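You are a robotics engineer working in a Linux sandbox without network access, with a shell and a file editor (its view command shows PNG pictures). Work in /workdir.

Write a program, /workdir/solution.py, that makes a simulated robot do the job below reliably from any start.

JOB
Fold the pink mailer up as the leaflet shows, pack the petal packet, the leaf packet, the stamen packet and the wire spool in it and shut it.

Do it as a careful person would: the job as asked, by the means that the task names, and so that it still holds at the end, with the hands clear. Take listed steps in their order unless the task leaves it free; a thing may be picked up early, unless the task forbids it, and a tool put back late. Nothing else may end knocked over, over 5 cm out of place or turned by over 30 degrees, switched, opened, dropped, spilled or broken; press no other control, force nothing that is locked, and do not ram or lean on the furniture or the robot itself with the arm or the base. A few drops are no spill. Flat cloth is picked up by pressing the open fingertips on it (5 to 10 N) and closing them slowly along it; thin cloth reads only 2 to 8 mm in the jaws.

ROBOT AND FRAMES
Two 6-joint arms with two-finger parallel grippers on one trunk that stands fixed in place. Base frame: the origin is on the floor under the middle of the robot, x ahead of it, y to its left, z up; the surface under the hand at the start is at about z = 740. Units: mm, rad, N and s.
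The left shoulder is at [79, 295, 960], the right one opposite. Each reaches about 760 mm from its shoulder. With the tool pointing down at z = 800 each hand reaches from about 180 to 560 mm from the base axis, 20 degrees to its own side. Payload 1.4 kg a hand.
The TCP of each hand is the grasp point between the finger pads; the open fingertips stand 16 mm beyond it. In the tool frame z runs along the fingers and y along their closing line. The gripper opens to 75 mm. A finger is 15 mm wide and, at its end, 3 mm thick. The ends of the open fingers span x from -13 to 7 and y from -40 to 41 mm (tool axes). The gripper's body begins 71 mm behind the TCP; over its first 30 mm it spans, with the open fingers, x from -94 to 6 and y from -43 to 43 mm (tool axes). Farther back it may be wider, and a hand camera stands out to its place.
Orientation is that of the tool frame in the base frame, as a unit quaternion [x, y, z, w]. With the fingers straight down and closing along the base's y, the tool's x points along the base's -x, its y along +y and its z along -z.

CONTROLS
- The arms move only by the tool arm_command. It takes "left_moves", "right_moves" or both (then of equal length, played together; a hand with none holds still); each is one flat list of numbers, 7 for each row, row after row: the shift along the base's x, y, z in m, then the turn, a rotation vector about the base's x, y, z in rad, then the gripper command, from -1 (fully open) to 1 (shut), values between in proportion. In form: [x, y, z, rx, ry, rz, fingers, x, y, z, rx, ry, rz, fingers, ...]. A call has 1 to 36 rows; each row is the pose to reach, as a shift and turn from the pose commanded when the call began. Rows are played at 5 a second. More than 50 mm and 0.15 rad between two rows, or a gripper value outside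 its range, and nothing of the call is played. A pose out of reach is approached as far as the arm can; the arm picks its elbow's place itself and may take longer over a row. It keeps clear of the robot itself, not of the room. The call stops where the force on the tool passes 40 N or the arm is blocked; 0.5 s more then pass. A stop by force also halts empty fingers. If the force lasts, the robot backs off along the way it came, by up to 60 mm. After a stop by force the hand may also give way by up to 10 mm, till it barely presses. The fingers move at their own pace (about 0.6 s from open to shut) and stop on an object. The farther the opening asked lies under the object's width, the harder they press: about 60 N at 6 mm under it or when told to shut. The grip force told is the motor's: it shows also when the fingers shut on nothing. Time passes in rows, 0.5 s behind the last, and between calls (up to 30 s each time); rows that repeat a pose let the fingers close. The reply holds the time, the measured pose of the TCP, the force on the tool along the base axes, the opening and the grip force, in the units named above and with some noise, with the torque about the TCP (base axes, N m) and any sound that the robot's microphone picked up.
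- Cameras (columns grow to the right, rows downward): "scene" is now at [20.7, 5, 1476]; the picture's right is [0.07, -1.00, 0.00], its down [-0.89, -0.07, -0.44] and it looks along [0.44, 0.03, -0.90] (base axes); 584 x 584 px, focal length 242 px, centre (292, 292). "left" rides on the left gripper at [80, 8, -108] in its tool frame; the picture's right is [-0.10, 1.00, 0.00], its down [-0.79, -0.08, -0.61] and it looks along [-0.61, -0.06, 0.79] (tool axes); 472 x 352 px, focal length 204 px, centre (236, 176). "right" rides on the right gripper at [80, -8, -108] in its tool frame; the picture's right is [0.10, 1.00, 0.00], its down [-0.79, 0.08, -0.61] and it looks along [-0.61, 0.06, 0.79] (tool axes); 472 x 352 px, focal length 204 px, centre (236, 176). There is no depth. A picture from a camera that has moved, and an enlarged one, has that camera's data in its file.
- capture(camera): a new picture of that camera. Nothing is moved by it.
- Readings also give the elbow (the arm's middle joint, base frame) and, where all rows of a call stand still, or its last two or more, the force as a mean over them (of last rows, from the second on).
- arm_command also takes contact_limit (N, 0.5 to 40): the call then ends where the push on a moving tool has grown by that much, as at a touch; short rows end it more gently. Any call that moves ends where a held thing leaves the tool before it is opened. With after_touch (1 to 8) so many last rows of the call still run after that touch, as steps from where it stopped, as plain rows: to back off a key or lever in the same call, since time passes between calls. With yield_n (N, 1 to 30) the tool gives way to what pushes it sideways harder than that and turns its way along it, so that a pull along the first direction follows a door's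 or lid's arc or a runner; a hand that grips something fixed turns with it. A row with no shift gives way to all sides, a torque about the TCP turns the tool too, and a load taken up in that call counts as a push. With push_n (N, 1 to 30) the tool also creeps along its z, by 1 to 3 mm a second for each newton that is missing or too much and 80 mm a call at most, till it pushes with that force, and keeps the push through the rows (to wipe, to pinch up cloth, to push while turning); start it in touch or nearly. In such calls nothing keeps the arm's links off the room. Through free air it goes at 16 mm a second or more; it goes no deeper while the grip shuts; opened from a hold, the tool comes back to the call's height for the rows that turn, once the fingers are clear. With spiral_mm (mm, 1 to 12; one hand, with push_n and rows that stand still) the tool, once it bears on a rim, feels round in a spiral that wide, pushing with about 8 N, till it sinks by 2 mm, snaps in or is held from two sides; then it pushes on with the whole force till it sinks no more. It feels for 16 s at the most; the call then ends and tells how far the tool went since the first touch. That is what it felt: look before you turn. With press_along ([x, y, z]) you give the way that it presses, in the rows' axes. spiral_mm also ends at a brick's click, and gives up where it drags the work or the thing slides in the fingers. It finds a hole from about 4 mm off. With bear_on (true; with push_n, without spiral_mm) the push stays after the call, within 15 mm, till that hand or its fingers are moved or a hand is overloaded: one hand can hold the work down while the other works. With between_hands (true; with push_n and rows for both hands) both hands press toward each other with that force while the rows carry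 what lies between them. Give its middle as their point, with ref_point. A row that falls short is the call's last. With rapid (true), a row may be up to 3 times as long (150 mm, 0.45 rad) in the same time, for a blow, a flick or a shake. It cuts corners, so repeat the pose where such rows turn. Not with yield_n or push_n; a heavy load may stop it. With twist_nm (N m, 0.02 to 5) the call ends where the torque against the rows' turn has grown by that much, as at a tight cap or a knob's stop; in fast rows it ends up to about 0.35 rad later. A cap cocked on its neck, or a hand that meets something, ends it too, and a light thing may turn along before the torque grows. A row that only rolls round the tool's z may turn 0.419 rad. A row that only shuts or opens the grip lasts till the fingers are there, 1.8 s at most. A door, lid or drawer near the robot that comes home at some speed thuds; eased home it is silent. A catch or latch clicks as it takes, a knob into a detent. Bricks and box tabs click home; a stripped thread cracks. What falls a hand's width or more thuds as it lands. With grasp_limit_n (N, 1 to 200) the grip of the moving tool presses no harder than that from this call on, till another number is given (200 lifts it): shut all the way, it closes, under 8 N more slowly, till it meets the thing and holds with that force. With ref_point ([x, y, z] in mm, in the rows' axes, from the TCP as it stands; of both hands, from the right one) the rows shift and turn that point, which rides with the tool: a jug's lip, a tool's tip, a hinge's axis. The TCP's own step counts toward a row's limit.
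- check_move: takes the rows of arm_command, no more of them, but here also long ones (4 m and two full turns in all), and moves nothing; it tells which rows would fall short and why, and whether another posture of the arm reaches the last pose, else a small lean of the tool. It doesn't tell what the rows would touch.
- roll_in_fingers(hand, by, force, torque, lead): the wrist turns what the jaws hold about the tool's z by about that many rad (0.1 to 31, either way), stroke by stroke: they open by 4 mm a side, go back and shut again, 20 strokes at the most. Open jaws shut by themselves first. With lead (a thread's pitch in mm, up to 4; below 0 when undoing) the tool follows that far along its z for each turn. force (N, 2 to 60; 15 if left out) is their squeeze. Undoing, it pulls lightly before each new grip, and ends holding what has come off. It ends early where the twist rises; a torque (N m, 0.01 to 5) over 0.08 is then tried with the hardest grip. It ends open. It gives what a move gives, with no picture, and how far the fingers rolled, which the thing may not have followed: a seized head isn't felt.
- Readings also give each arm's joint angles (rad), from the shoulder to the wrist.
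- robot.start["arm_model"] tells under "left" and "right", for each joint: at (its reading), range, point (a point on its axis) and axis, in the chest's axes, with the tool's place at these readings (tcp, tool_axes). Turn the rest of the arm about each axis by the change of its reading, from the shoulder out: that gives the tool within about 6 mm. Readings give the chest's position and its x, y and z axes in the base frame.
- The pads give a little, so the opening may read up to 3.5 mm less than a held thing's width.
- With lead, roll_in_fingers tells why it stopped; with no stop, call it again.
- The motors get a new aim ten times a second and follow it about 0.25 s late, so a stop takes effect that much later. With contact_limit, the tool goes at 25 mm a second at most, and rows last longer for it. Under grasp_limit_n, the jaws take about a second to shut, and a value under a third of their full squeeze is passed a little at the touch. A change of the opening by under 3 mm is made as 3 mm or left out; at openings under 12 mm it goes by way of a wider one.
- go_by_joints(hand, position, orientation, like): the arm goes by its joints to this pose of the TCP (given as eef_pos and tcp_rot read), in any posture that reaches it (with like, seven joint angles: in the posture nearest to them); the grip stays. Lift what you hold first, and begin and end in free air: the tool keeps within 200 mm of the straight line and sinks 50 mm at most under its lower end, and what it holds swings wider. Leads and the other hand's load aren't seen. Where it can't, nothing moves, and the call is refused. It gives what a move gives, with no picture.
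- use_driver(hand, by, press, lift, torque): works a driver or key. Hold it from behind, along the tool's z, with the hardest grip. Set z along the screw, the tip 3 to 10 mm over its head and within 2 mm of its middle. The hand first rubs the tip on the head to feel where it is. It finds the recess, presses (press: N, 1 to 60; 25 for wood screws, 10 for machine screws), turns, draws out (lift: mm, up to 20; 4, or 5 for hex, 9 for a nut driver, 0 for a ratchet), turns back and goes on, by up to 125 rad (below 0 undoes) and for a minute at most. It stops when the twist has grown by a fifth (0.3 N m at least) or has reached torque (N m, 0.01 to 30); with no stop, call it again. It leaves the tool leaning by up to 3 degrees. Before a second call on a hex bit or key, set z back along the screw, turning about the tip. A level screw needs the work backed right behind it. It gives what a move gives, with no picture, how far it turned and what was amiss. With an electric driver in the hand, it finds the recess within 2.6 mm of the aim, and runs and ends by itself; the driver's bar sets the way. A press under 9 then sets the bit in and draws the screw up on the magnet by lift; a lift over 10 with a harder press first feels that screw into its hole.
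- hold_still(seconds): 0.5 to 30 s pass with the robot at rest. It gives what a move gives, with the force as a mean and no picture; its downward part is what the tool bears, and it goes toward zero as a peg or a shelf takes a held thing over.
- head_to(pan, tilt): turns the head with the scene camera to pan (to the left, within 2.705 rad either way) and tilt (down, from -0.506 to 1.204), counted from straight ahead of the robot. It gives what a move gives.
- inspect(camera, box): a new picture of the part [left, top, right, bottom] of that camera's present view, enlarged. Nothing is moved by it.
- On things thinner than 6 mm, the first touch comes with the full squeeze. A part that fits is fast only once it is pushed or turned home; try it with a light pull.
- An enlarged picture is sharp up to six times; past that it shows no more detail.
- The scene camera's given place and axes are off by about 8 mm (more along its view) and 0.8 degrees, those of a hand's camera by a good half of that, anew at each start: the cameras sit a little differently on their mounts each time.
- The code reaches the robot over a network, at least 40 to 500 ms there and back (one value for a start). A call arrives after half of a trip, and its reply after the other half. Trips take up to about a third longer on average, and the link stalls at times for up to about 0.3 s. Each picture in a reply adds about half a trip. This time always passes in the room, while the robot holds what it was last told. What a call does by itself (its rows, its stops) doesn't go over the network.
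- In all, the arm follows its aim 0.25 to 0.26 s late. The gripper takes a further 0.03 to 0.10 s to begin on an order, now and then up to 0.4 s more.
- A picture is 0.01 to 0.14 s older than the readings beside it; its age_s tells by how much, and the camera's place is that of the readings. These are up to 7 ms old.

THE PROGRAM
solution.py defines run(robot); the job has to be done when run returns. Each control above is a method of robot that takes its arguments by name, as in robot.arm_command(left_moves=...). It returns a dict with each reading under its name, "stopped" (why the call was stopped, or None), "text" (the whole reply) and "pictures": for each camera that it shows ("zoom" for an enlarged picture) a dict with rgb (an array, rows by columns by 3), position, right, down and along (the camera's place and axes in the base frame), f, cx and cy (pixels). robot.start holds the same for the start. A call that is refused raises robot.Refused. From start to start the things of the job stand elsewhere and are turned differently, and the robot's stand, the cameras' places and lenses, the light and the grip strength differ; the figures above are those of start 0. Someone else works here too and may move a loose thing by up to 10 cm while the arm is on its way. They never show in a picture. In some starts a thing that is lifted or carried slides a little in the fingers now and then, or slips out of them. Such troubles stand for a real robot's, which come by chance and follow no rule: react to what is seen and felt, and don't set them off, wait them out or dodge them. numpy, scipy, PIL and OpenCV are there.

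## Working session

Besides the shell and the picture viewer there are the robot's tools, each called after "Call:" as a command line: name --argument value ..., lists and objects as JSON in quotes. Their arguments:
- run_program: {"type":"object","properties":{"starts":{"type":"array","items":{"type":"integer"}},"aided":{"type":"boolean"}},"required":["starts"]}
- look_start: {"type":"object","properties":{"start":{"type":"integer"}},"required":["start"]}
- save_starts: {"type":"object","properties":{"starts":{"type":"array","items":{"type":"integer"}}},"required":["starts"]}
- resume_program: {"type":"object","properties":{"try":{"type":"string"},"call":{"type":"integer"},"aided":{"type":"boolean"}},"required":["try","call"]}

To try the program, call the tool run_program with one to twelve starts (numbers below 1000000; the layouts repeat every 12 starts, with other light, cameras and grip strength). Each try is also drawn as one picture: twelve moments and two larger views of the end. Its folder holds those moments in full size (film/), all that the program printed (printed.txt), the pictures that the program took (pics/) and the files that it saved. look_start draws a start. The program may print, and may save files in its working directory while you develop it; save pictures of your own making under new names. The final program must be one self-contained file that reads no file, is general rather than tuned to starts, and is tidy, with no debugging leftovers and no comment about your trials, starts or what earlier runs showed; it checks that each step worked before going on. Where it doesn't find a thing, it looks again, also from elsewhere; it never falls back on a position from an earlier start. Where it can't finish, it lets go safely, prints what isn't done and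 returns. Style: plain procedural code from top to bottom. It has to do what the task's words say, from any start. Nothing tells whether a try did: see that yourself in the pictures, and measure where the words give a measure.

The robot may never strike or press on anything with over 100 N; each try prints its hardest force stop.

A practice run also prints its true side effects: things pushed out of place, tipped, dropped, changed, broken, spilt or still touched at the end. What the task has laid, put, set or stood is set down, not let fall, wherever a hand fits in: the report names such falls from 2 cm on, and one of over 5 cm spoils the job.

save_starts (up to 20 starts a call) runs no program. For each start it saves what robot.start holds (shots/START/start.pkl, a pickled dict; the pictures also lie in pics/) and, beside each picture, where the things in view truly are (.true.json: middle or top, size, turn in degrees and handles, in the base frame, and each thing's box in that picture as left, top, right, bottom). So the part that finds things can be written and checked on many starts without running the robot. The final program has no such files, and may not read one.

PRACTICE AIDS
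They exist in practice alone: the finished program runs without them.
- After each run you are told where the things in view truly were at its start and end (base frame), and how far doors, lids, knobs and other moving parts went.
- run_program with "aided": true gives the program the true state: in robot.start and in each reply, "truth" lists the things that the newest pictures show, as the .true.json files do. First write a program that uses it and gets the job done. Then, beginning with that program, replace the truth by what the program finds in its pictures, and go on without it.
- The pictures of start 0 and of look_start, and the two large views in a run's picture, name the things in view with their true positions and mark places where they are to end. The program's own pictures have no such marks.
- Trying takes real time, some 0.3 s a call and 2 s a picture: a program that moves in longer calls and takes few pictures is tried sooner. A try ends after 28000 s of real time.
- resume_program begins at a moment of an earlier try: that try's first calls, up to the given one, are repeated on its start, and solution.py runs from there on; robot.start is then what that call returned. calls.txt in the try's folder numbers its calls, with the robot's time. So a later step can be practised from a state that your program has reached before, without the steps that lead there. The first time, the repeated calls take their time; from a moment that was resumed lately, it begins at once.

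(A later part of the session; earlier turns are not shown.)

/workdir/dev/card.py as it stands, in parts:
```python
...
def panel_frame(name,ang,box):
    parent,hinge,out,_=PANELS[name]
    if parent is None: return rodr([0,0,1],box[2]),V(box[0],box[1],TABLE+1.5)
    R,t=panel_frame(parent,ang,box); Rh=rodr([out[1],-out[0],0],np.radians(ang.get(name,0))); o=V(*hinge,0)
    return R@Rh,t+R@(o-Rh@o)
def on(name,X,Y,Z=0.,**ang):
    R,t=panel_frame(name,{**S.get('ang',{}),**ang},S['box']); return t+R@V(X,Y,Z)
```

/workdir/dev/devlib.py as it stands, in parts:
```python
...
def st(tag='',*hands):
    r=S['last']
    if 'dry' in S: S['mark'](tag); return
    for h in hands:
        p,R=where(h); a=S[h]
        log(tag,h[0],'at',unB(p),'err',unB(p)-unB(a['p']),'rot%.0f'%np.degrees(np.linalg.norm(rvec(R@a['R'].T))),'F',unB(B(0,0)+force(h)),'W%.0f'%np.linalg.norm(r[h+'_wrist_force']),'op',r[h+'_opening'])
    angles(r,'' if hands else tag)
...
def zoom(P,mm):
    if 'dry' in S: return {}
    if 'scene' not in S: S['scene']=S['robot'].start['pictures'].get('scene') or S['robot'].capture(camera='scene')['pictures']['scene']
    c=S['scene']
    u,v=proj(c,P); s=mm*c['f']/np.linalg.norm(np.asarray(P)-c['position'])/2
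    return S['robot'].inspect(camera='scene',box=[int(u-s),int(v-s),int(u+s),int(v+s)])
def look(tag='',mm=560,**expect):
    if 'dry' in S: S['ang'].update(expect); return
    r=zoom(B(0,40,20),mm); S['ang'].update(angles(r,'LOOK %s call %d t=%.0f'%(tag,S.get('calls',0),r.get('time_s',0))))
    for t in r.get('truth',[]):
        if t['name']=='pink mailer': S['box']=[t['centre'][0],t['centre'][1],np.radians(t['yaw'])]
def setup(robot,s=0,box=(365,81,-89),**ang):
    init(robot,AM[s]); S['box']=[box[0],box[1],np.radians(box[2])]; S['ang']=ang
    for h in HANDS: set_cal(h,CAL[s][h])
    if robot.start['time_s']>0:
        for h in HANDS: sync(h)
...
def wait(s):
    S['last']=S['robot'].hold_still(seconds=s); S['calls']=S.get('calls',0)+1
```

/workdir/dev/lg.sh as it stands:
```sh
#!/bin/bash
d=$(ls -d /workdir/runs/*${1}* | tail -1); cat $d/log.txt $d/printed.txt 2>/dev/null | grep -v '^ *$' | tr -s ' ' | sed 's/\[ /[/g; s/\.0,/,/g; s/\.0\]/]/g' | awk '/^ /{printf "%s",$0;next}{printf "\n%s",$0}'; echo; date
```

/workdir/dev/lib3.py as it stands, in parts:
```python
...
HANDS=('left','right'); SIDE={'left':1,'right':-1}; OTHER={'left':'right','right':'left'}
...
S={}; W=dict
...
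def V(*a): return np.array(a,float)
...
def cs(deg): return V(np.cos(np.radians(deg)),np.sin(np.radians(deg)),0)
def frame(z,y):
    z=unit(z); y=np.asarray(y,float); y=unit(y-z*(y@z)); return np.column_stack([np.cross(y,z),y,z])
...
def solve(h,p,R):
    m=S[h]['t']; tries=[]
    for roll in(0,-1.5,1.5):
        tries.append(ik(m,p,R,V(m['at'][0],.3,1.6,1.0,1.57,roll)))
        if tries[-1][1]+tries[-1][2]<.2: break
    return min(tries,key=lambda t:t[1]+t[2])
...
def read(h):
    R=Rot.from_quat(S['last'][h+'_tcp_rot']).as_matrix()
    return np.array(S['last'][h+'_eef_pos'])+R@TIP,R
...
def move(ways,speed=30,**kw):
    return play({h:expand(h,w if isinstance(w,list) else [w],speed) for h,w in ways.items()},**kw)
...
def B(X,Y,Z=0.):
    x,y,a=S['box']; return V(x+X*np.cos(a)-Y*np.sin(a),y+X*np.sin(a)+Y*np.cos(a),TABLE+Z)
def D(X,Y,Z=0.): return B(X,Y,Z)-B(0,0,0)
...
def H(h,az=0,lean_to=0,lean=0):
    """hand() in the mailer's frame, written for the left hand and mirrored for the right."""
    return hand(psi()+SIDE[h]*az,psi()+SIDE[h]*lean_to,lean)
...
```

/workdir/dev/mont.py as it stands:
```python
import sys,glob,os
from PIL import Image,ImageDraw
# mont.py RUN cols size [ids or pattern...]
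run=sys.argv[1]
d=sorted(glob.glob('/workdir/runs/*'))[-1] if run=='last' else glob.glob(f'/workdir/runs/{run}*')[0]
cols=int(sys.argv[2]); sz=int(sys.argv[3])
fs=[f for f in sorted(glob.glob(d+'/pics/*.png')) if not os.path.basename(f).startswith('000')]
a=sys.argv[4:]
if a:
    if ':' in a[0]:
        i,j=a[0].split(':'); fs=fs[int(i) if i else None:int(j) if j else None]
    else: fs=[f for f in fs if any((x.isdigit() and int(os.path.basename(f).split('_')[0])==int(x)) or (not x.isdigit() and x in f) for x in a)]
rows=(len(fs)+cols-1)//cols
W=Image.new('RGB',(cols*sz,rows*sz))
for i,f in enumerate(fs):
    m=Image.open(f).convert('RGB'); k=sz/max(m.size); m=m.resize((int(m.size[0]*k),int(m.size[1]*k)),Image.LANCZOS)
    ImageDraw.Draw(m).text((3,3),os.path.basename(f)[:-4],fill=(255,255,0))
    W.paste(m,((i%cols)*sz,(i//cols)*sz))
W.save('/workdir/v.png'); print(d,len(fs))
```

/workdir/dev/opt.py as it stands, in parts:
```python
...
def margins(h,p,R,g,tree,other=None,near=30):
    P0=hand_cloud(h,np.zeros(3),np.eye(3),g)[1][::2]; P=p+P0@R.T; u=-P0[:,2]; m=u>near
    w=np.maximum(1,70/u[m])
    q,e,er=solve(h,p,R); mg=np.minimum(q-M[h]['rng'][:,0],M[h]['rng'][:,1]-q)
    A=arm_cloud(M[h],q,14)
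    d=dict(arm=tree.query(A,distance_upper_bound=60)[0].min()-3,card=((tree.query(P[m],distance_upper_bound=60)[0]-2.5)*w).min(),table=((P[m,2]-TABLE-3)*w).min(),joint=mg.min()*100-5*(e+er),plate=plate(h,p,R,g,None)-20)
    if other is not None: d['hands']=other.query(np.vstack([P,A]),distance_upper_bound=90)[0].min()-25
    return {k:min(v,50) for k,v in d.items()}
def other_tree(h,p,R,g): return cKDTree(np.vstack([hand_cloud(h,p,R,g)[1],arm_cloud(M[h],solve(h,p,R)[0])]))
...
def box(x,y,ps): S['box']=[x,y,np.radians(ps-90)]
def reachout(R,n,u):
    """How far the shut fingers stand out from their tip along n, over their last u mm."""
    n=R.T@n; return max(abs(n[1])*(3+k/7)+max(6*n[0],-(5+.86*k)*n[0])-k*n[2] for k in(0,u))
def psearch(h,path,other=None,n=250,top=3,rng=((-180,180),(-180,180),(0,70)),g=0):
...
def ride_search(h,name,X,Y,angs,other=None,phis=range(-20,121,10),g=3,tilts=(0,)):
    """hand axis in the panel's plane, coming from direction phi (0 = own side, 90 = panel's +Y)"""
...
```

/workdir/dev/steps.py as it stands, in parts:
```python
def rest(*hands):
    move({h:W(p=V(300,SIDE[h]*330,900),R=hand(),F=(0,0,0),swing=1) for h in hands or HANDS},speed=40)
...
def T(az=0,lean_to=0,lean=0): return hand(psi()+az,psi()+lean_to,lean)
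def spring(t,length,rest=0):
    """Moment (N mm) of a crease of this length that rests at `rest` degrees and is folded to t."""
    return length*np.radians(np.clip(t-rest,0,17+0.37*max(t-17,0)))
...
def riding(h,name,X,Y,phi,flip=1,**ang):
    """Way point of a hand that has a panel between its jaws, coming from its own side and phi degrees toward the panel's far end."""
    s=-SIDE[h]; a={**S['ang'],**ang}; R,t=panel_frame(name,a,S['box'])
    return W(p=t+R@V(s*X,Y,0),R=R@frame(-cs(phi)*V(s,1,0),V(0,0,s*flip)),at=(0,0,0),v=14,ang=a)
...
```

```bash
cd /workdir/dev; cat > t5.py <<'E'
exec(open('opt.py').read())
base=dict(front=89,back=88,lid=0,wingR=0,wingL=-4,**{k+e:v for e in'LR' for k,v in dict(frontear=90,backear=90,outer=90,top=80,inner=100).items()})
box(400,0,0)
def touch(name,X,Y,a,clear=0):
    def f(R):
        p=on(name,X,Y,0,**a); n=on(name,X,Y,-1,**a)-p
        return p+n*(1.5+clear+reachout(R,-n,20))
    return f
angs=[dict(base,lid=l,tuck=t) for l,t in((-6,0),(12,0),(12,115))]
tr=card_tree
card_tree=lambda a,skip=():tr(a,tuple(skip)+(('wingL',) if 'lid' in skip else ()))
print('hold',ride_search('left','lid',72,183,angs,None,phis=range(0,60,10)))
Rp,o=panel_frame('lid',angs[1],S['box']); oth=other_tree('left',o+Rp@V(-72,183,0),Rp@frame(-cs(30)*V(-1,1,0),V(0,0,-1)),3)
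path=[(touch('tuck',55,268,a),a,()) for a in[dict(base,lid=12,tuck=t) for t in(-5,40,80,118)]]
print('tuck',psearch('right',path,oth,n=200,rng=((-180,180),(-180,-30),(20,85))))
path=[(touch('wingR',122,196,a),a,()) for a in[dict(base,lid=l,tuck=66,wingR=w) for l,w in((-5,-10),(12,45),(14,100),(54,100))]]
print('wing',psearch('right',path,None,n=200,rng=((-180,180),(-180,-30),(20,85))))
E
time python3 t5.py
```

```text
hold [(19, 1, 40, 'a50 c29 t50 j19 p50'), (19, 1, 30, 'a50 c40 t50 j19 p50'), (18, -1, 20, 'a50 c17 t50 j26 p50'), (17, 1, 50, 'a50 c17 t50 j17 p50')]
tuck [(31, [124, -91, 28], 'a50 c31 t50 j36 p50 h50'), (31, [125, -91, 28], 'a50 c31 t50 j35 p50 h50'), (26, [-40, -121, 17], 'a50 c26 t50 j35 p50 h50')]
wing [(31, [-82, -81, 41], 'a50 c31 t50 j38 p50'), (31, [-82, -81, 41], 'a50 c31 t50 j37 p50'), (29, [-1, -87, 45], 'a50 c29 t50 j37 p50')]
real	0m14.214s
user	0m14.183s
sys	0m0.068s
```

```bash
cd /workdir/dev; cat > t6.py <<'E'
exec(open('t5.py').read().split('angs=')[0])
b=dict(base,wingL=90,wingR=90)
path=[(touch('tuck',0,260,a),a,()) for a in[dict(b,lid=l,tuck=t) for l,t in((45,60),(48,115),(70,108))]]
print('push',psearch('right',path,None,n=200,rng=((-180,180),(-220,-100),(20,70))))
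oth=other_tree('right',touch('tuck',0,260,dict(b,lid=48,tuck=115))(T(0,180,45)),T(0,180,45),0)
for X,Y in((0,100),(-30,100),(-30,85)):
  path=[(touch('back',X,Y,a),a,()) for a in[dict(b,lid=l,tuck=t) for l,t in((42,60),(70,108))]]
  print('stop',X,Y,psearch('left',path,oth,n=200,rng=((-180,180),(-180,180),(0,60))))
E
time python3 t6.py
```

```text
push [(44, [82, -173, 50], 'a50 c46 t50 j50 p50'), (44, [82, -174, 50], 'a50 c46 t50 j50 p50'), (44, [84, -176, 50], 'a50 c46 t50 j50 p50')]
stop 0 100 [(19, [-39, 69, 43], 'a50 c18 t50 j26 p50 h38'), (15, [69, 50, 23], 'a50 c15 t50 j19 p50 h29'), (15, [67, 51, 24], 'a50 c15 t50 j19 p50 h30')]
stop -30 100 [(22, [-26, 68, 29], 'a50 c22 t50 j27 p50 h31'), (21, [-29, 68, 31], 'a50 c21 t50 j27 p50 h34'), (17, [-125, 56, 36], 'a50 c17 t50 j21 p50 h26')]
stop -30 85 [(11, [-126, 51, 35], 'a50 c11 t50 j15 p50 h20'), (11, [-126, 51, 35], 'a50 c11 t50 j15 p50 h19'), (7, [-96, 57, 44], 'a50 c7 t38 j11 p50 h36')]
real	0m31.903s
user	0m31.987s
sys	0m0.060s
```

```bash
cd /workdir/dev; cat >> steps.py <<'E'
def touch(name,X,Y,R,clear=0,F=0,**ang):
    """Way point of shut fingers that touch a panel's outer face at (X, Y) and push with F."""
    p=on(name,X,Y,0,**ang); n=on(name,X,Y,-1,**ang)-p
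    return W(p=p+n*(1.5+clear+reachout(R,-n,20)),R=R,g=0,at=(0,0,0),F=-n*F,v=12,ang=ang)
def fold_tuck():
    L,Rt=HANDS; a=S['ang']; no={'skip':1}; R=T(124,-91,28)
    w=riding(L,'lid',72,183,35,-1)
    move({L:[W(w,by=-w['R'][:,2]*95,g=60,swing=1,v=30),W(w,v=20)]}); st('ready',L)
    move({L:W(g=0,n=6,ang=no)},grasp_limit_n=40); st('grip',L)
    way=lambda ts,rest=0:[touch('tuck',55,268,R,0,spring(t,164,rest)/38,tuck=t) for t in ts]
    a['lid']=100-a['back']; w=touch('tuck',55,268,R,14,tuck=0)
    move({L:W(riding(L,'lid',72,183,35,-1),ang=no)})
    move({Rt:[W(w,by=D(70,-15,30),swing=1,v=30,ang={}),W(w,by=D(40,0,10),ang={}),W(w,v=20)]}); st('behind',Rt,L)
    for ts in((0,20,40),(60,80),(100,116)): move({Rt:way(ts)}); st(ts[-1],Rt,L)
    wait(4)
    move({Rt:way((100,80,60),68)+[W(by=D(60,0,40),F=(0,0,0),ang={'tuck':68})]}); a['tuck']=68; a['lid']=0
    move({L:[W(riding(L,'lid',72,183,35,-1),ang=no),W(g=50,n=3),W(by=-S[L]['R'][:,2]*95,v=20)]}); st('off',L)
def fold_wings():
    a=S['ang']; k=a['back']
    def way(h,bend,t,clear=0,rest=0):
        name='wing'+h[0].upper()
        return touch(name,-SIDE[h]*122,196,H(h,82,81,41),clear,spring(t,100,rest)/35,lid=bend,wingL=t,wingR=t)
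    w={h:way(h,a['lid'],a['wing'+h[0].upper()],14,99) for h in HANDS}
    move({h:[W(w[h],by=D(-SIDE[h]*65,-10,35),swing=1,v=30,ang={}),W(w[h],by=D(-SIDE[h]*35,0,15),ang={}),W(w[h],v=20,ang={})] for h in HANDS},grasp_limit_n=200); st('behind',*HANDS)
    for steps in([(2,0),(8,20),(12,45)],[(14,65),(14,85),(14,100)],[(25,100),(40,100),(55,100)]):
        move({h:[way(h,b,t) for b,t in steps] for h in HANDS}); st(steps[-1],*HANDS); zoom(B(0,0,70),320)
    wait(3); a.update(lid=50,wingL=88,wingR=88)
    move({h:[W(by=D(-SIDE[h]*20,0,0),F=(0,0,0),v=8),W(by=D(-SIDE[h]*50,0,30))] for h in HANDS}); st('off',*HANDS)
def tuck_in():
    L,Rt=HANDS; a=S['ang']; R=T(85,180,50); b=a['lid']; t0=a['tuck']
    stop=touch('back',-8,100,T(-35,69,38),1); w=touch('tuck',0,260,R,12)
    move({L:[W(stop,by=D(-60,20,90),swing=1,v=30),W(stop,by=D(0,14,0),v=20),stop],Rt:[W(w,by=-R[:,2]*50,swing=1,v=30),W(w,v=20)]}); st('ready',L,Rt)
    def way(steps):
        ws=[touch('tuck',0,260,R,0,spring(t,164,t0)/30,lid=b,tuck=t) for b,t in steps]
        return {Rt:[W(w,n=3) for w in ws],L:[W(F=-w['F']*V(1,1,0),n=3) for w in ws]}
    for steps in([(b,t0),(b,85),(b,100)],[(b,115)],[(58,115),(64,112),(70,108)]):
        move(way(steps)); st(steps[-1],L,Rt); zoom(B(0,0,70),320)
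    wait(2); a.update(lid=70,tuck=104)
    move({Rt:[W(by=-R[:,2]*20,F=(0,0,0),v=8),W(by=-R[:,2]*30+UP*50)],L:[W(F=(0,0,0),n=2),W(by=D(0,15,0)),W(by=D(-60,0,90))]}); st('off',Rt)
def press_lid():
    h='right'; R=T(0,180,15)
    way=lambda b,F:touch('lid',0,210,R,0,F,lid=b)
    move({h:[W(way(55,0),swing=1,v=30),way(70,1),way(80,2),way(90,3),W(F=-UP*6,n=3),W(n=3)]}); st('press',h); wait(6)
    move({h:[W(F=(0,0,0),n=2),W(by=UP*60,v=15)]}); st('off',h)
E
cat > e21.py <<'E'
def run(robot):
    setup(robot,box=(402,-2,-91),front=89,back=88,lid=-1,wingR=5,wingL=-4,**{k+e:v for e in'LR' for k,v in dict(frontear=90,backear=90,outer=90,top=80,inner=100).items()}); S['watch']=['lid','tuck']
    if 'dry' in S: rest(); st('rest')
    fold_tuck(); rest(); look('tuck'); fold_wings(); rest(); look('wings',mm=350)
    tuck_in(); rest(); look('in',mm=350); press_lid(); rest(); look('shut',mm=350)
E
./mk.sh lib3.py cal_const.py card.py devlib.py steps.py e21.py; python3 dry.py 116 "(14, 100)" "(55, 100)" "(70, 108)"
```

```text
rest t=3 n=1 {}
ready t=8 n=2 {}
grip t=10 n=3 {}
behind t=19 n=5 {'l lid/fing': -2, 'l wingL/fing': -26}
40 t=21 n=6 {'l lid/fing': -2, 'l wingL/fing': -26}
80 t=23 n=7 {'l lid/fing': -2, 'l wingL/fing': -26}
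116 t=25 n=8 {'l lid/fing': -2, 'l wingL/fing': -26}
off t=36 n=10 {'l lid/fing': -2, 'l wingL/fing': -26}
behind t=47 n=12 {}
(12, 45) t=50 n=13 {}
(14, 100) t=52 n=14 {}
(55, 100) t=55 n=15 {}
off t=61 n=16 {}
UNREACHABLE left [490.2  64.5 874.7] 40 6 [ 3.1 12.9  3.  14.8  9.8 -0.9]Traceback (most recent call last):
  File "/workdir/dev/dry.py", line 48, in <module>
    run(rb); mark('end')
    ~~~^^^^
  File "<string>", line 454, in run
  File "<string>", line 437, in tuck_in
  File "<string>", line 136, in move
  File "/workdir/dev/dry.py", line 40, in expand
    rs=_e(h,[w],speed)
  File "<string>", line 95, in expand
AssertionError
```

```bash
cd /workdir/dev; sed -i 's/W(stop,by=D(-60,20,90),swing=1,v=30),W(stop,by=D(0,14,0),v=20)/W(stop,by=D(-130,10,40),swing=1,v=30),W(stop,by=D(0,10,0),v=20)/; s/W(by=D(0,15,0)),W(by=D(-60,0,90))/W(by=D(0,10,0)),W(by=D(-130,0,40))/' steps.py; ./mk.sh lib3.py cal_const.py card.py devlib.py steps.py e21.py; python3 dry.py 116 "(14, 100)" "(55, 100)" "(70, 108)" | tail -9
```

```text
116 t=25 n=8 {'l lid/fing': -2, 'l wingL/fing': -26}
off t=36 n=10 {'l lid/fing': -2, 'l wingL/fing': -26}
behind t=47 n=12 {}
(12, 45) t=50 n=13 {}
(14, 100) t=52 n=14 {}
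(55, 100) t=55 n=15 {}
off t=61 n=16 {}
UNREACHABLE left [481.5 134.6 824.7] 11 3 [ 1.8 12.2  6.4 14.8  9.4 -4.9]
UNREACHABLE left [473.2   4.8 784.7] 49 9 [ 4.2 14.6  3.  13.9  9.2 -1.9]Traceback (most recent call last):
  File "/workdir/dev/dry.py", line 48, in <module>
    run(rb); mark('end')
    ~~~^^^^
  File "<string>", line 454, in run
  File "<string>", line 437, in tuck_in
  File "<string>", line 136, in move
  File "/workdir/dev/dry.py", line 40, in expand
    rs=_e(h,[w],speed)
  File "<string>", line 95, in expand
AssertionError
```

```bash
cd /workdir/dev; cat > t6.py <<'E'
exec(open('t5.py').read().split('angs=')[0])
b=dict(base,wingL=90,wingR=90)
for x in(402,375):
  box(x,0,0)
  oth=other_tree('right',touch('tuck',0,260,dict(b,lid=48,tuck=115))(T(85,180,50)),T(85,180,50),0)
  for X,Y in((-10,100),):
    path=[(touch('back',X,Y,a,c),a,()) for a,c in[(dict(b,lid=l,tuck=t),c) for l,t,c in((42,60,25),(42,60,0),(70,108,0))]]
    print('stop',x,X,Y,psearch('left',path,oth,n=200,rng=((-180,180),(-180,180),(0,60))))
E
time python3 t6.py
```

```text
stop 402 -10 100 [(14, [-36, 77, 36], 'a50 c14 t50 j25 p50 h19'), (10, [72, 55, 20], 'a50 c10 t50 j15 p50 h24'), (8, [27, 75, 20], 'a50 c9 t50 j18 p50 h13')]
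stop 375 -10 100 [(20, [-35, 70, 39], 'a50 c19 t50 j31 p50 h33'), (17, [-125, 56, 34], 'a50 c17 t50 j22 p50 h26'), (15, [23, 62, 21], 'a50 c16 t50 j20 p50 h23')]
real	0m23.412s
user	0m23.390s
sys	0m0.074s
```

```bash
cd /workdir/dev; sed -i 's/T(-35,69,38)/T(-36,77,36)/; s/W(stop,by=D(-130,10,40),swing=1,v=30)/W(stop,by=D(-130,5,30),swing=1,v=30)/' steps.py; ./mk.sh lib3.py cal_const.py card.py devlib.py steps.py e21.py; python3 dry.py 116 "(14, 100)" "(55, 100)" "(70, 108)" | tail -9
```

```text
off t=61 n=16 {}
ready t=70 n=18 {'l back/fing': 1}
(50, 100) t=73 n=19 {'l back/fing': 1}
(50, 115) t=74 n=20 {'hands': 37, 'l back/fing': 1}
(70, 108) t=77 n=21 {'l back/fing': 1}
off t=82 n=22 {'l back/fing': 1}
press t=93 n=24 {'r lid/fing': -29, 'r tuck/fing': -13}
off t=102 n=25 {'r lid/fing': -29, 'r tuck/fing': -13}
end t=105 n=26 {}
```

View /workdir/v.png

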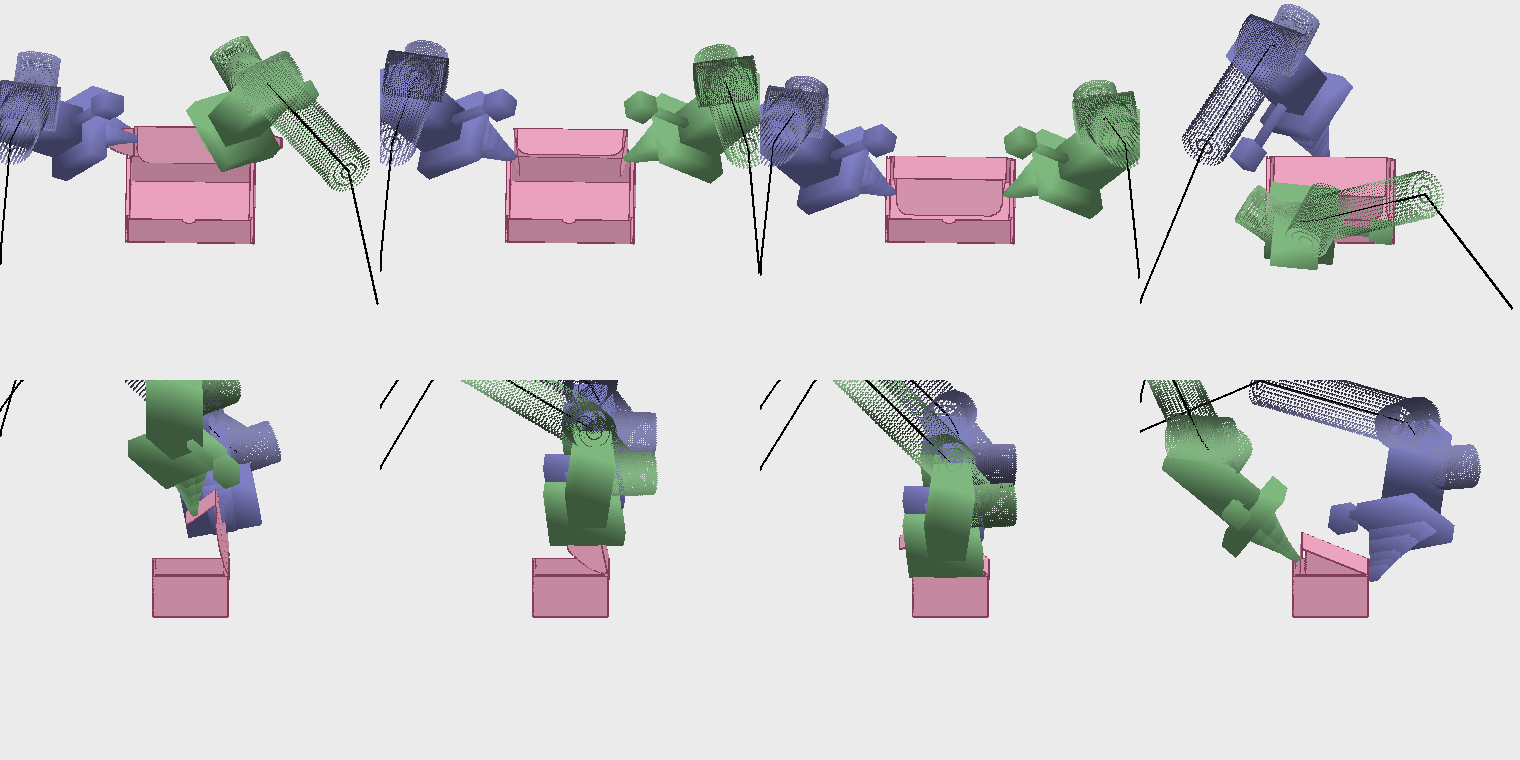

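Call:
resume_program --try "034_start0" --call 235 --aided true

```text
start 0: the program ran to its end; ended at 724 s after 42 calls; force stops 0; side effects: none; picture: runs/035_start0/film.png
truly, at the start (base frame, mm): pink mailer middle [365.0, 81.0, 741.0], turned -89.0 degrees; petal packet middle [385.0, 404.0, 749.0], turned -99.0 degrees; pink mailer inside top [369.0, 81.0, 743.0], turned -89.0 degrees; leaf packet middle [489.0, 312.0, 748.0], turned 140.0 degrees; stamen packet middle [276.0, -341.0, 748.0], turned 123.0 degrees; wire spool middle [445.0, -329.0, 748.0], turned -89.0 degrees; pink mailer left outer wall middle [362.0, 211.0, 741.0], turned to -0.0 degrees (shut 90.0, open 0.0); pink mailer left wall top middle [361.0, 246.0, 741.0], turned to 0.0 degrees (shut 90.0, open 0.0); pink mailer left front ear middle [276.0, 199.0, 741.0], turned to -0.0 degrees (shut 90.0, open 0.0); pink mailer left inner wall middle [361.0, 280.0, 741.0], turned to 0.0 degrees (shut 90.0, open 0.0); pink mailer left back ear middle [449.0, 203.0, 741.0], turned to 0.0 degrees (shut 90.0, open 0.0); pink mailer right front ear middle [282.0, -41.0, 741.0], turned to -0.0 degrees (shut 90.0, open 0.0); pink mailer front wall middle [278.0, 79.0, 741.0], turned to 0.0 degrees (shut 90.0, open 0.0); pink mailer right wall top middle [369.0, -84.0, 741.0], turned to 0.0 degrees (shut 90.0, open 0.0); pink mailer right outer wall middle [368.0, -49.0, 741.0], turned to -0.0 degrees (shut 90.0, open 0.0); pink mailer right inner wall middle [370.0, -118.0, 741.0], turned to 0.0 degrees (shut 90.0, open 0.0)
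truly, at the end (base frame, mm): pink mailer middle [302.0, 79.0, 741.0], turned -77.0 degrees; petal packet middle [385.0, 404.0, 749.0], turned -99.0 degrees; pink mailer inside top [305.0, 80.0, 743.0], turned -77.0 degrees; leaf packet middle [491.0, 266.0, 748.0], turned 141.0 degrees; stamen packet middle [276.0, -341.0, 748.0], turned 123.0 degrees; wire spool middle [447.0, -281.0, 748.0], turned -90.0 degrees; pink mailer left lid wing middle [335.0, 200.0, 860.0], turned to -0.6 degrees (shut 90.0, open 0.0); pink mailer left wall top middle [280.0, 172.0, 805.0], turned to 81.5 degrees (shut 90.0, open 0.0); pink mailer left outer wall middle [280.0, 175.0, 773.0], turned to 89.6 degrees (shut 90.0, open 0.0); pink mailer left inner wall middle [281.0, 168.0, 775.0], turned to 97.8 degrees (shut 90.0, open 0.0); pink mailer tuck flap middle [339.0, 88.0, 931.0], turned to 56.0 degrees (shut 90.0, open 0.0); pink mailer lid middle [360.0, 92.0, 859.0], turned to -0.9 degrees (shut 90.0, open 0.0); pink mailer back wall middle [357.0, 92.0, 773.0], turned to 88.9 degrees (shut 90.0, open 0.0); pink mailer front wall middle [246.0, 66.0, 773.0], turned to 89.5 degrees (shut 90.0, open 0.0); pink mailer right lid wing middle [382.0, -16.0, 860.0], turned to 6.8 degrees (shut 90.0, open 0.0); pink mailer right wall top middle [323.0, -14.0, 805.0], turned to 79.3 degrees (shut 90.0, open 0.0)
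truly, parts that move: pink mailer left outer wall turns from 90 (shut) to 0 (open) degrees: -0 at the start, -0 to 90.4 on the way, 89.6 at the end; pink mailer left wall top turns from 90 (shut) to 0 (open) degrees: 0 at the start, 0 to 98.5 on the way, 81.5 at the end; pink mailer left front ear turns from 90 (shut) to 0 (open) degrees: -0 at the start, -0 to 90 on the way, 89.5 at the end; pink mailer left inner wall turns from 90 (shut) to 0 (open) degrees: 0 at the start, 0 to 106.2 on the way, 97.8 at the end; pink mailer left back ear turns from 90 (shut) to 0 (open) degrees: 0 at the start, 0 to 90 on the way, 89.5 at the end; pink mailer right front ear turns from 90 (shut) to 0 (open) degrees: -0 at the start, -0 to 89.5 on the way, 89.5 at the end; pink mailer front wall turns from 90 (shut) to 0 (open) degrees: 0 at the start, 0 to 89.5 on the way, 89.5 at the end; pink mailer right wall top turns from 90 (shut) to 0 (open) degrees: 0 at the start, 0 to 79.9 on the way, 79.3 at the end
```

```bash
cd /workdir; dev/lg.sh; python3 dev/mont.py last 5 300 -10:
```

```text
ready l at [-70.6 60.8 130.5] err [1.4 -1.2 2.6] rot0 F [-0.4 0.3 0.1] W2 op 60.3 wingL=-4 lid=-1 topL=81 tuck=-1 backearL=90 innerL=98 outerL=90 back=89 frontearL=90 front=89 [([402, -2, 741], -91, 0)]
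grip l at [-70.7 61. 128.6] err [1.3 -1. 0.7] rot0 F [-0.8 -0.3 0.3] W3 op 2.4 wingL=-1 lid=-1 tuck=-1 [([402, -2, 743], -90, 1)]
behind r at [56.6 60.2 216. ] err [1.6 -0.7 0.4] rot0 F [-0.1 -0.1 0.1] W7 op 0.0
behind l at [-70.7 44.8 127.8] err [1.3 -2.8 0.8] rot2 F [0.2 1.3 0. ] W3 op 2.4 tuck=-1 lid=7 wingR=5 [([400, -2, 742], -91, 0)]
40 r at [60.3 18.3 204.5] err [5.3 5.5 3.8] rot2 F [-1.3 -1.9 -3. ] W8 op 0.0
40 l at [-68.8 41.9 127.2] err [3.2 -5.7 0.2] rot1 F [-0.5 1.8 0.4] W1 op 2.4 wingL=1 tuck=12 lid=9 back=91 [([395, -4, 741], -93, 0)]
80 r at [56.2 15.1 191.9] err [1.2 14. 14.4] rot4 F [-1.8 -0.4 -7.6] W7 op 0.0
80 l at [-68.8 41.5 126.8] err [3.2 -6.2 -0.2] rot1 F [-0.6 1.8 0.4] W3 op 2.5 tuck=20 lid=10 [([396, -3, 742], -93, 0)]
116 r at [52. 31.3 168.4] err [-3. 26.4 13.1] rot6 F [-0.2 -0.3 -4.7] W6 op 0.0
116 l at [-69. 41.9 126.9] err [3. -5.8 -0.1] rot1 F [-0.7 1.4 0.5] W3 op 2.5 tuck=27 lid=10 topR=80 [([398, -3, 741], -93, 0)]
off l at [-149.1 51.6 180.3] err [0.7 0.1 -1.3] rot0 F [-0.7 -0.9 0.5] W2 op 49.8 tuck=13 lid=1 [([415, -2, 741], -91, 0)] LOOK tuck call 11 t=0 outerR=90 innerR=100 
behind l at [-122.8 83.4 142. ] err [-0.5 2.3 1.8] rot0 F [0.3 0.3 -0.1] W5 op 0.0
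behind r at [126.5 78.3 140.9] err [3. 0.4 0.6] rot0 F [-1. -0. -0.4] W2 op 0.0 lid=1 tuck=13 
(12, 45) l at [-110.6 20.7 133.1] err [5.6 -4.6 -3.2] rot2 F [-1.1 -0. 0.8] W5 op 0.0
(12, 45) r at [114.5 18.7 134. ] err [-1.7 -6.7 -2.3] rot1 F [-0.2 -0.3 0.4] W4 op 0.0 wingR=7 lid=2 [([383, -2, 741], -91, 0)]
(14, 100) l at [-80.1 7.8 134.4] err [7.4 0.1 2.5] rot1 F [-0.2 0.2 0.7] W5 op 0.0
(14, 100) r at [81.9 6.4 135.6] err [-5.5 -1.3 3.8] rot1 F [-0.5 0.2 0.2] W2 op 0.0 lid=2 tuck=13 [([365, 2, 741], -90, 0)]
(55, 100) l at [-80.4 -23.7 90. ] err [7.3 0.3 8.2] rot2 F [0.1 0. -0. ] W3 op 0.0
(55, 100) r at [81.5 -22.5 88.5] err [-6.3 1.5 6.7] rot2 F [-0.5 0. -0. ] W2 op 0.0 lid=2 [([326, 4, 741], -89, 0)]
off l at [-159.1 -22.5 112.4] err [-1.4 1.5 0.6] rot0 F [1.1 -0.2 -0.9] W3 op 0.0
off r at [155.3 -23.1 111.4] err [-2.4 0.9 -0.4] rot0 F [1.2 -0.3 0.4] W3 op 0.0 frontearR=90 [([325, 4, 741], -90, 0)] LOOK wings call 18 t=0 
ready l at [-8. 62.2 50.6] err [0. -4.9 5.9] rot2 F [0.4 1. -0.5] W5 op 0.0
ready r at [-0.2 -60.2 137.1] err [-0.2 -3.2 -1.2] rot1 F [-0.3 1.6 -0.3] W2 op 0.0 lid=6 wingL=8 tuck=13 [([322, -18, 742], -91, 0)]
(50, 100) l at [-8.8 55.9 49.7] err [-0.8 -11.3 5. ] rot3 F [0.1 -1.1 0.5] W7 op 0.0
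(50, 100) r at [2.5 -38.4 110.6] err [2.5 2.5 -2.8] rot0 F [-0.1 0.6 0.1] W2 op 0.0 lid=5 tuck=13 [([318, -19, 741], -92, 0)]
(50, 115) l at [-9.7 43.8 49.4] err [-1.7 -23.3 4.8] rot5 F [-0.2 -1.3 0.9] W2 op 0.0
(50, 115) r at [2.6 -27.7 109.3] err [2.6 7. -0.6] rot1 F [-0.1 0. 1.6] W2 op 0.0 lid=1 wingL=2 tuck=13 [([305, -18, 742], -93, 0)]
(70, 108) l at [-10.5 40.3 48.5] err [-2.5 -26.8 3.8] rot6 F [-0.3 -0.4 1.3] W1 op 0.0
(70, 108) r at [0.7 -39.6 82. ] err [0.7 9.4 6.4] rot2 F [-0.6 0.7 0.3] W3 op 0.0 lid=1 [([301, -18, 742], -93, 0)]
off r at [1.3 -86. 159.5] err [1.3 1.4 1.7] rot1 F [-0.1 -0.1 -0.7] W3 op 0.0 wingL=-1 tuck=13 lid=1 [([301, -18, 741], -93, 0)] LOOK in call 25 t=0 
press r at [0.3 -27.1 66.7] err [0.3 4.5 -4.1] rot2 F [0.3 -1.4 -3.2] W5 op 0.0 back=88 lid=-4 tuck=96 [([300, 76, 745], -78, 4)]
off r at [2. -29.5 130.7] err [2. 2.2 -0.2] rot1 F [-0.4 -0.6 0.1] W3 op 0.0 tuck=56 lid=-1 [([302, 79, 741], -77, 0)] LOOK shut call 29 t=0 tuck=56 lid=-1 
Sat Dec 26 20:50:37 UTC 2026
/workdir/runs/035_start0 10
```

```bash
cd /workdir/dev
cat > t6.py <<'E'
exec(open('t5.py').read().split('angs=')[0])
for x,y,ps in((400,0,0),(440,0,0),(400,-50,-15),(400,0,-25)):
  box(x,y,ps); print(x,y,ps)
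  for phi in(10,20,30,45):
    L=[]
    for l,t in((0,0),(25,0),(15,30),(10,60),(5,90),(10,115),(0,115),(-15,115)):
        a=dict(base,lid=l,tuck=t); Rp,o=panel_frame('tuck',a,S['box']); R=Rp@frame(-cs(phi)*V(-1,1,0),V(0,0,1)); p=o+Rp@V(-62,260,0)
        q,e,er=solve('left',p,R); mg=np.minimum(q-M['left']['rng'][:,0],M['left']['rng'][:,1]-q); d=margins('left',p,R,3,card_tree(a,('tuck',)))
        L.append('j%d:%d c%d'%(mg.argmin(),d['joint'],d['card']))
    print('  ',phi,' | '.join(L))
E
python3 t6.py
```

```text
400 0 0
   10 j5:-12 c0 | j5:-7 c0 | j5:6 c-1 | j4:21 c0 | j3:2 c3 | j3:-23 c0 | j3:-13 c0 | j3:5 c0
   20 j5:6 c11 | j5:8 c11 | j5:18 c10 | j5:30 c7 | j3:-8 c7 | j3:-56 c5 | j3:-37 c5 | j3:-7 c5
   30 j5:14 c29 | j5:14 c29 | j5:21 c28 | j5:32 c21 | j3:-21 c15 | j3:-90 c9 | j3:-64 c9 | j3:-23 c9
   45 j5:16 c50 | j5:13 c50 | j5:19 c50 | j5:30 c46 | j3:-42 c36 | j3:-143 c14 | j3:-106 c23 | j3:-49 c25
440 0 0
   10 j5:-9 c0 | j5:-4 c0 | j5:8 c-1 | j4:19 c0 | j3:14 c3 | j3:-16 c0 | j3:-5 c0 | j3:18 c0
   20 j5:9 c11 | j5:11 c11 | j5:20 c10 | j5:31 c7 | j3:2 c7 | j3:-46 c5 | j3:-26 c5 | j3:4 c5
   30 j5:17 c29 | j5:16 c29 | j5:23 c28 | j5:32 c21 | j3:-8 c15 | j3:-79 c9 | j3:-52 c9 | j3:-8 c9
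   45 j5:18 c50 | j5:16 c50 | j5:21 c50 | j5:31 c46 | j3:-28 c36 | j3:-129 c14 | j3:-92 c23 | j3:-33 c25
400 -50 -15
   10 j4:7 c0 | j4:8 c0 | j4:8 c-1 | j4:8 c0 | j4:8 c3 | j3:-16 c0 | j3:-5 c0 | j4:8 c0
   20 j4:25 c11 | j4:25 c11 | j4:25 c10 | j4:25 c7 | j3:12 c7 | j3:-41 c5 | j3:-21 c5 | j3:12 c5
   30 j3:29 c29 | j5:39 c29 | j5:39 c28 | j5:41 c21 | j3:2 c15 | j3:-70 c9 | j3:-42 c9 | j3:1 c9
   45 j3:16 c50 | j5:33 c50 | j5:35 c50 | j5:38 c46 | j3:-15 c36 | j3:-117 c14 | j3:-79 c23 | j3:-19 c25
400 0 -25
   10 j3:-52 c0 | j3:-28 c0 | j3:-21 c-1 | j3:-18 c0 | j3:-30 c3 | j3:-56 c0 | j3:-48 c0 | j2:-59 c0
   20 j3:-42 c11 | j3:12 c11 | j4:15 c10 | j4:4 c7 | j4:-4 c7 | j3:-53 c5 | j3:-32 c5 | j3:-3 c5
   30 j3:-36 c29 | j4:38 c29 | j4:29 c28 | j4:18 c21 | j3:5 c15 | j3:-71 c9 | j3:-44 c9 | j3:-1 c9
   45 j3:-32 c50 | j4:50 c50 | j4:50 c50 | j4:46 c46 | j3:-6 c36 | j3:-109 c14 | j3:-72 c23 | j3:-13 c25
```

```bash
cd /workdir/dev; cat > t6.py <<'E'
exec(open('t5.py').read().split('angs=')[0])
for x in(400,380):
  box(x,0,0)
  for Y in(178,):
    for l0,l1 in((0,0),(0,10),(8,12)):
      angs=[dict(base,tuck=65,lid=l,wingL=w,wingR=w) for l,w in((l0,-8),(l1,45),(l1,100))]
      print(x,Y,l0,l1,ride_search('left','wingL',112,Y,angs,None,phis=range(0,70,10))[:3])
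E
python3 t6.py
```

```text
400 178 0 0 [(1, -1, 20, 'a50 c0 t50 j24 p50'), (-1, -1, 30, 'a50 c-1 t50 j39 p50'), (-2, -1, 60, 'a50 c-1 t50 j40 p50')]
400 178 0 10 [(1, -1, 20, 'a50 c0 t42 j24 p50'), (-1, -1, 30, 'a50 c-1 t50 j39 p50'), (-2, -1, 60, 'a50 c-1 t50 j40 p50')]
400 178 8 12 [(1, -1, 20, 'a50 c0 t36 j16 p47'), (-1, -1, 30, 'a50 c-1 t50 j36 p50'), (-2, -1, 60, 'a50 c-1 t50 j50 p50')]
380 178 0 0 [(1, -1, 20, 'a50 c0 t50 j25 p50'), (-1, -1, 30, 'a50 c-1 t50 j41 p50'), (-2, -1, 60, 'a50 c-1 t50 j46 p50')]
380 178 0 10 [(1, -1, 20, 'a50 c0 t42 j20 p50'), (-1, -1, 30, 'a50 c-1 t50 j31 p50'), (-2, -1, 60, 'a50 c-1 t50 j46 p50')]
380 178 8 12 [(1, -1, 20, 'a50 c0 t36 j11 p43'), (-1, -1, 30, 'a50 c-1 t50 j28 p50'), (-2, -1, 60, 'a50 c-1 t50 j50 p50')]
```

```bash
cd /workdir/dev; cat > t6.py <<'E'
exec(open('t5.py').read().split('angs=')[0])
for x in(400,):
  box(x,0,0)
  for X,Y in((114,168),(120,172),(120,180)):
    for l0,l1,w1 in((0,0,95),(0,-5,95),(0,0,80)):
      angs=[dict(base,tuck=65,lid=l,wingL=w,wingR=w) for l,w in((l0,-8),(l1,45),(l1,w1))]
      print(x,X,Y,l1,w1,ride_search('left','wingL',X,Y,angs,None,phis=range(5,40,5))[:2])
E
python3 t6.py
```

```text
400 114 168 0 95 [(10, -1, 15, 'a50 c16 t41 j10 p50'), (9, -1, 20, 'a50 c9 t50 j23 p50')]
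400 114 168 -5 95 [(10, -1, 15, 'a50 c16 t41 j10 p50'), (9, -1, 20, 'a50 c9 t50 j23 p50')]
400 114 168 0 80 [(19, -1, 20, 'a50 c19 t50 j23 p50'), (13, -1, 25, 'a50 c12 t50 j32 p50')]
400 120 172 0 95 [(15, -1, 20, 'a50 c15 t50 j19 p50'), (7, -1, 25, 'a50 c7 t50 j29 p50')]
400 120 172 -5 95 [(15, -1, 20, 'a50 c15 t50 j19 p50'), (7, -1, 25, 'a50 c7 t50 j29 p50')]
400 120 172 0 80 [(20, -1, 20, 'a50 c25 t50 j19 p50'), (18, -1, 25, 'a50 c18 t50 j29 p50')]
400 120 180 0 95 [(14, -1, 20, 'a50 c13 t50 j19 p50'), (9, -1, 25, 'a50 c8 t50 j29 p50')]
400 120 180 -5 95 [(14, -1, 20, 'a50 c13 t50 j19 p50'), (9, -1, 25, 'a50 c8 t50 j29 p50')]
400 120 180 0 80 [(20, -1, 20, 'a50 c25 t50 j19 p50'), (19, -1, 25, 'a50 c19 t50 j29 p50')]
```

```bash
cd /workdir/dev; python3 - <<'E'
s=open('steps.py').read()
i=s.index('def fold_tuck'); j=s.index('def tuck_in')
s=s[:i]+'''def bending(t,length,rest=0):
    """Moment (N mm) that folds a crease of this length, resting at `rest` degrees, on to t."""
    return length*np.clip(np.radians(t-rest+22),0,.58+.004*t)
def fold_tuck():
    L,Rt=HANDS; a=S['ang']; no={'skip':1}; R=T(124,-91,28); X=40
    w=riding(L,'lid',72,183,35,-1)
    move({L:[W(w,by=-w['R'][:,2]*95,g=60,swing=1,v=30),W(w,v=20)]}); st('ready',L)
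    move({L:W(g=0,n=6,ang=no)},grasp_limit_n=60); st('grip',L)
    a['lid']=94-a['back']; w=touch('tuck',X,272,R,14,tuck=0); grip=W(riding(L,'lid',72,183,35,-1),ang=no)
    move({L:grip})
    move({Rt:[W(w,by=D(85,-15,30),swing=1,v=30,ang={}),W(w,by=D(55,0,10),ang={}),W(w,v=20)]}); st('behind',Rt,L)
    def way(ts,moment):
        ws=[W(touch('tuck',X,272,R,0,moment(t)/42,tuck=t),n=3) for t in ts]
        return {Rt:ws,L:[W(F=-w['F']*V(1,1,0),at=grip['R'].T@(w['p']-grip['p']),n=3) for w in ws]}
    for ts in((0,15,30),(45,60,75),(90,103,116)): move(way(ts,lambda t:bending(t,164))); st(ts[-1],Rt,L)
    wait(4); move(way((100,80,60),lambda t:spring(t,164,68)))
    move({Rt:W(by=D(60,0,40),F=(0,0,0),ang={'tuck':68})}); a['tuck']=68; a['lid']=0
    move({L:[W(riding(L,'lid',72,183,35,-1),ang=no),W(g=50,n=3),W(by=-S[L]['R'][:,2]*95,v=20)]}); st('off',L)
def crease_wings():
    a=S['ang']; name={h:'wing'+h[0].upper() for h in HANDS}
    def way(h,t): return riding(h,name[h],120,174,20,wingL=t,wingR=t)
    w={h:way(h,a[name[h]]) for h in HANDS}
    move({h:[W(w[h],by=-w[h]['R'][:,2]*50,g=50,swing=1,v=30),W(w[h],v=20)] for h in HANDS}); st('ready',*HANDS)
    move({h:W(g=0,n=6,ang={'skip':1}) for h in HANDS},grasp_limit_n=25); st('grip',*HANDS); a['lid']=90-a['back']
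    move({h:[W(way(h,t),n=3) for t in(15,35,55,75,97)] for h in HANDS}); st('bent',*HANDS); zoom(B(0,0,70),320); wait(3)
    move({h:[W(way(h,t),n=3) for t in(78,58)]+[W(g=36,n=3),W(by=-way(h,58)['R'][:,2]*45,v=20)] for h in HANDS}); st('off',*HANDS); a.update(wingL=55,wingR=55)
def fold_wings():
    a=S['ang']; t0=min(a['wingL'],a['wingR']); b0=a['lid']
    def way(h,bend,t,clear=0):
        name='wing'+h[0].upper()
        return W(touch(name,-SIDE[h]*122,196,H(h,82,81,41),clear,0 if clear else bending(t,100,t0)/35*.8,lid=bend,wingL=t,wingR=t),n=3)
    w={h:way(h,b0,t0,14) for h in HANDS}
    move({h:[W(w[h],by=D(-SIDE[h]*50,0,25),swing=1,n=0,v=30,ang={}),W(w[h],n=0,v=20,ang={})] for h in HANDS},grasp_limit_n=200); st('behind',*HANDS)
    for steps in([(b0,t0),(b0,75)],[(b0,88),(b0+3,100)],[(20,100),(32,100)],[(44,100),(55,100)]):
        move({h:[way(h,b,t) for b,t in steps] for h in HANDS}); st(steps[-1],*HANDS); zoom(B(0,0,70),320)
    wait(3); a.update(lid=50,wingL=88,wingR=88)
    move({h:[W(by=D(-SIDE[h]*20,0,0),F=(0,0,0),v=8),W(by=D(-SIDE[h]*50,0,30))] for h in HANDS}); st('off',*HANDS)
'''+s[j:]
s=s.replace("ws=[touch('tuck',0,260,R,0,spring(t,164,t0)/30,lid=b,tuck=t)","ws=[touch('tuck',0,260,R,0,bending(t,164,t0)/30,lid=b,tuck=t)").replace("L:[W(F=-w['F']*V(1,1,0),n=3) for w in ws]}","L:[W(F=-w['F']*V(.8,.8,0),n=3) for w in ws]}")
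open('steps.py','w').write(s)
E
sed -i "s/look('tuck'); fold_wings()/look('tuck'); crease_wings(); rest(); look('creased'); fold_wings()/" e21.py
./mk.sh lib3.py cal_const.py card.py devlib.py steps.py e21.py; python3 dry.py | head -22
```

```text
rest t=3 n=1 {}
ready t=8 n=2 {}
grip t=10 n=3 {}
behind t=19 n=5 {'l lid/fing': -2, 'l wingL/fing': -26}
30 t=21 n=6 {'l lid/fing': -2, 'l wingL/fing': -26}
75 t=24 n=7 {'l lid/fing': -2, 'l wingL/fing': -26}
116 t=27 n=8 {'l lid/fing': -2, 'l wingL/fing': -26}
off t=38 n=11 {'l lid/fing': -2, 'l wingL/fing': -26}
ready t=49 n=13 {}
grip t=51 n=14 {}
bent t=55 n=15 {'l wingL/fing': -7, 'r wingR/fing': -7, 'hands': 2}
off t=61 n=16 {'l wingL/fing': -7, 'r wingR/fing': -7}
behind t=70 n=18 {}
(2, 75) t=72 n=19 {}
(5, 100) t=74 n=20 {}
(32, 100) t=76 n=21 {}
(55, 100) t=78 n=22 {}
off t=83 n=23 {}
ready t=93 n=25 {'l back/fing': 1}
(50, 100) t=95 n=26 {'l back/fing': 1}
(50, 115) t=97 n=27 {'hands': 37, 'l back/fing': 1}
(70, 108) t=99 n=28 {'l back/fing': 1}
```

```bash
cd /workdir/dev; python3 - <<'E'
s=open('steps.py').read()
i=s.index("    move({h:[W(way(h,t),n=3) for t in(15,35,55,75,97)]"); j=s.index('def fold_wings')
s=s[:i]+'''    for steps in([(15,15),(35,35),(55,50),(75,50),(97,50)],[(75,55),(52,75),(52,97)]):
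        move({h:[W(way(h,t[i]),n=3,ang={'skip':1}) for t in steps] for i,h in enumerate(HANDS)}); st('bent',*HANDS); zoom(B(0,0,70),320); wait(3)
    move({h:[W(way(h,55),n=6),W(g=36,n=3),W(by=-way(h,55)['R'][:,2]*45,v=20)] for h in HANDS}); st('off',*HANDS); a.update(wingL=55,wingR=55)
'''+s[j:]
open('steps.py','w').write(s)
E
./mk.sh lib3.py cal_const.py card.py devlib.py steps.py e21.py; python3 dry.py | sed -n 9,14p
```

```text
ready t=49 n=13 {}
grip t=51 n=14 {}
bent t=55 n=15 {}
bent t=61 n=16 {}
off t=67 n=17 {'l wingL/fing': -7, 'r wingR/fing': -7}
behind t=76 n=19 {}
```

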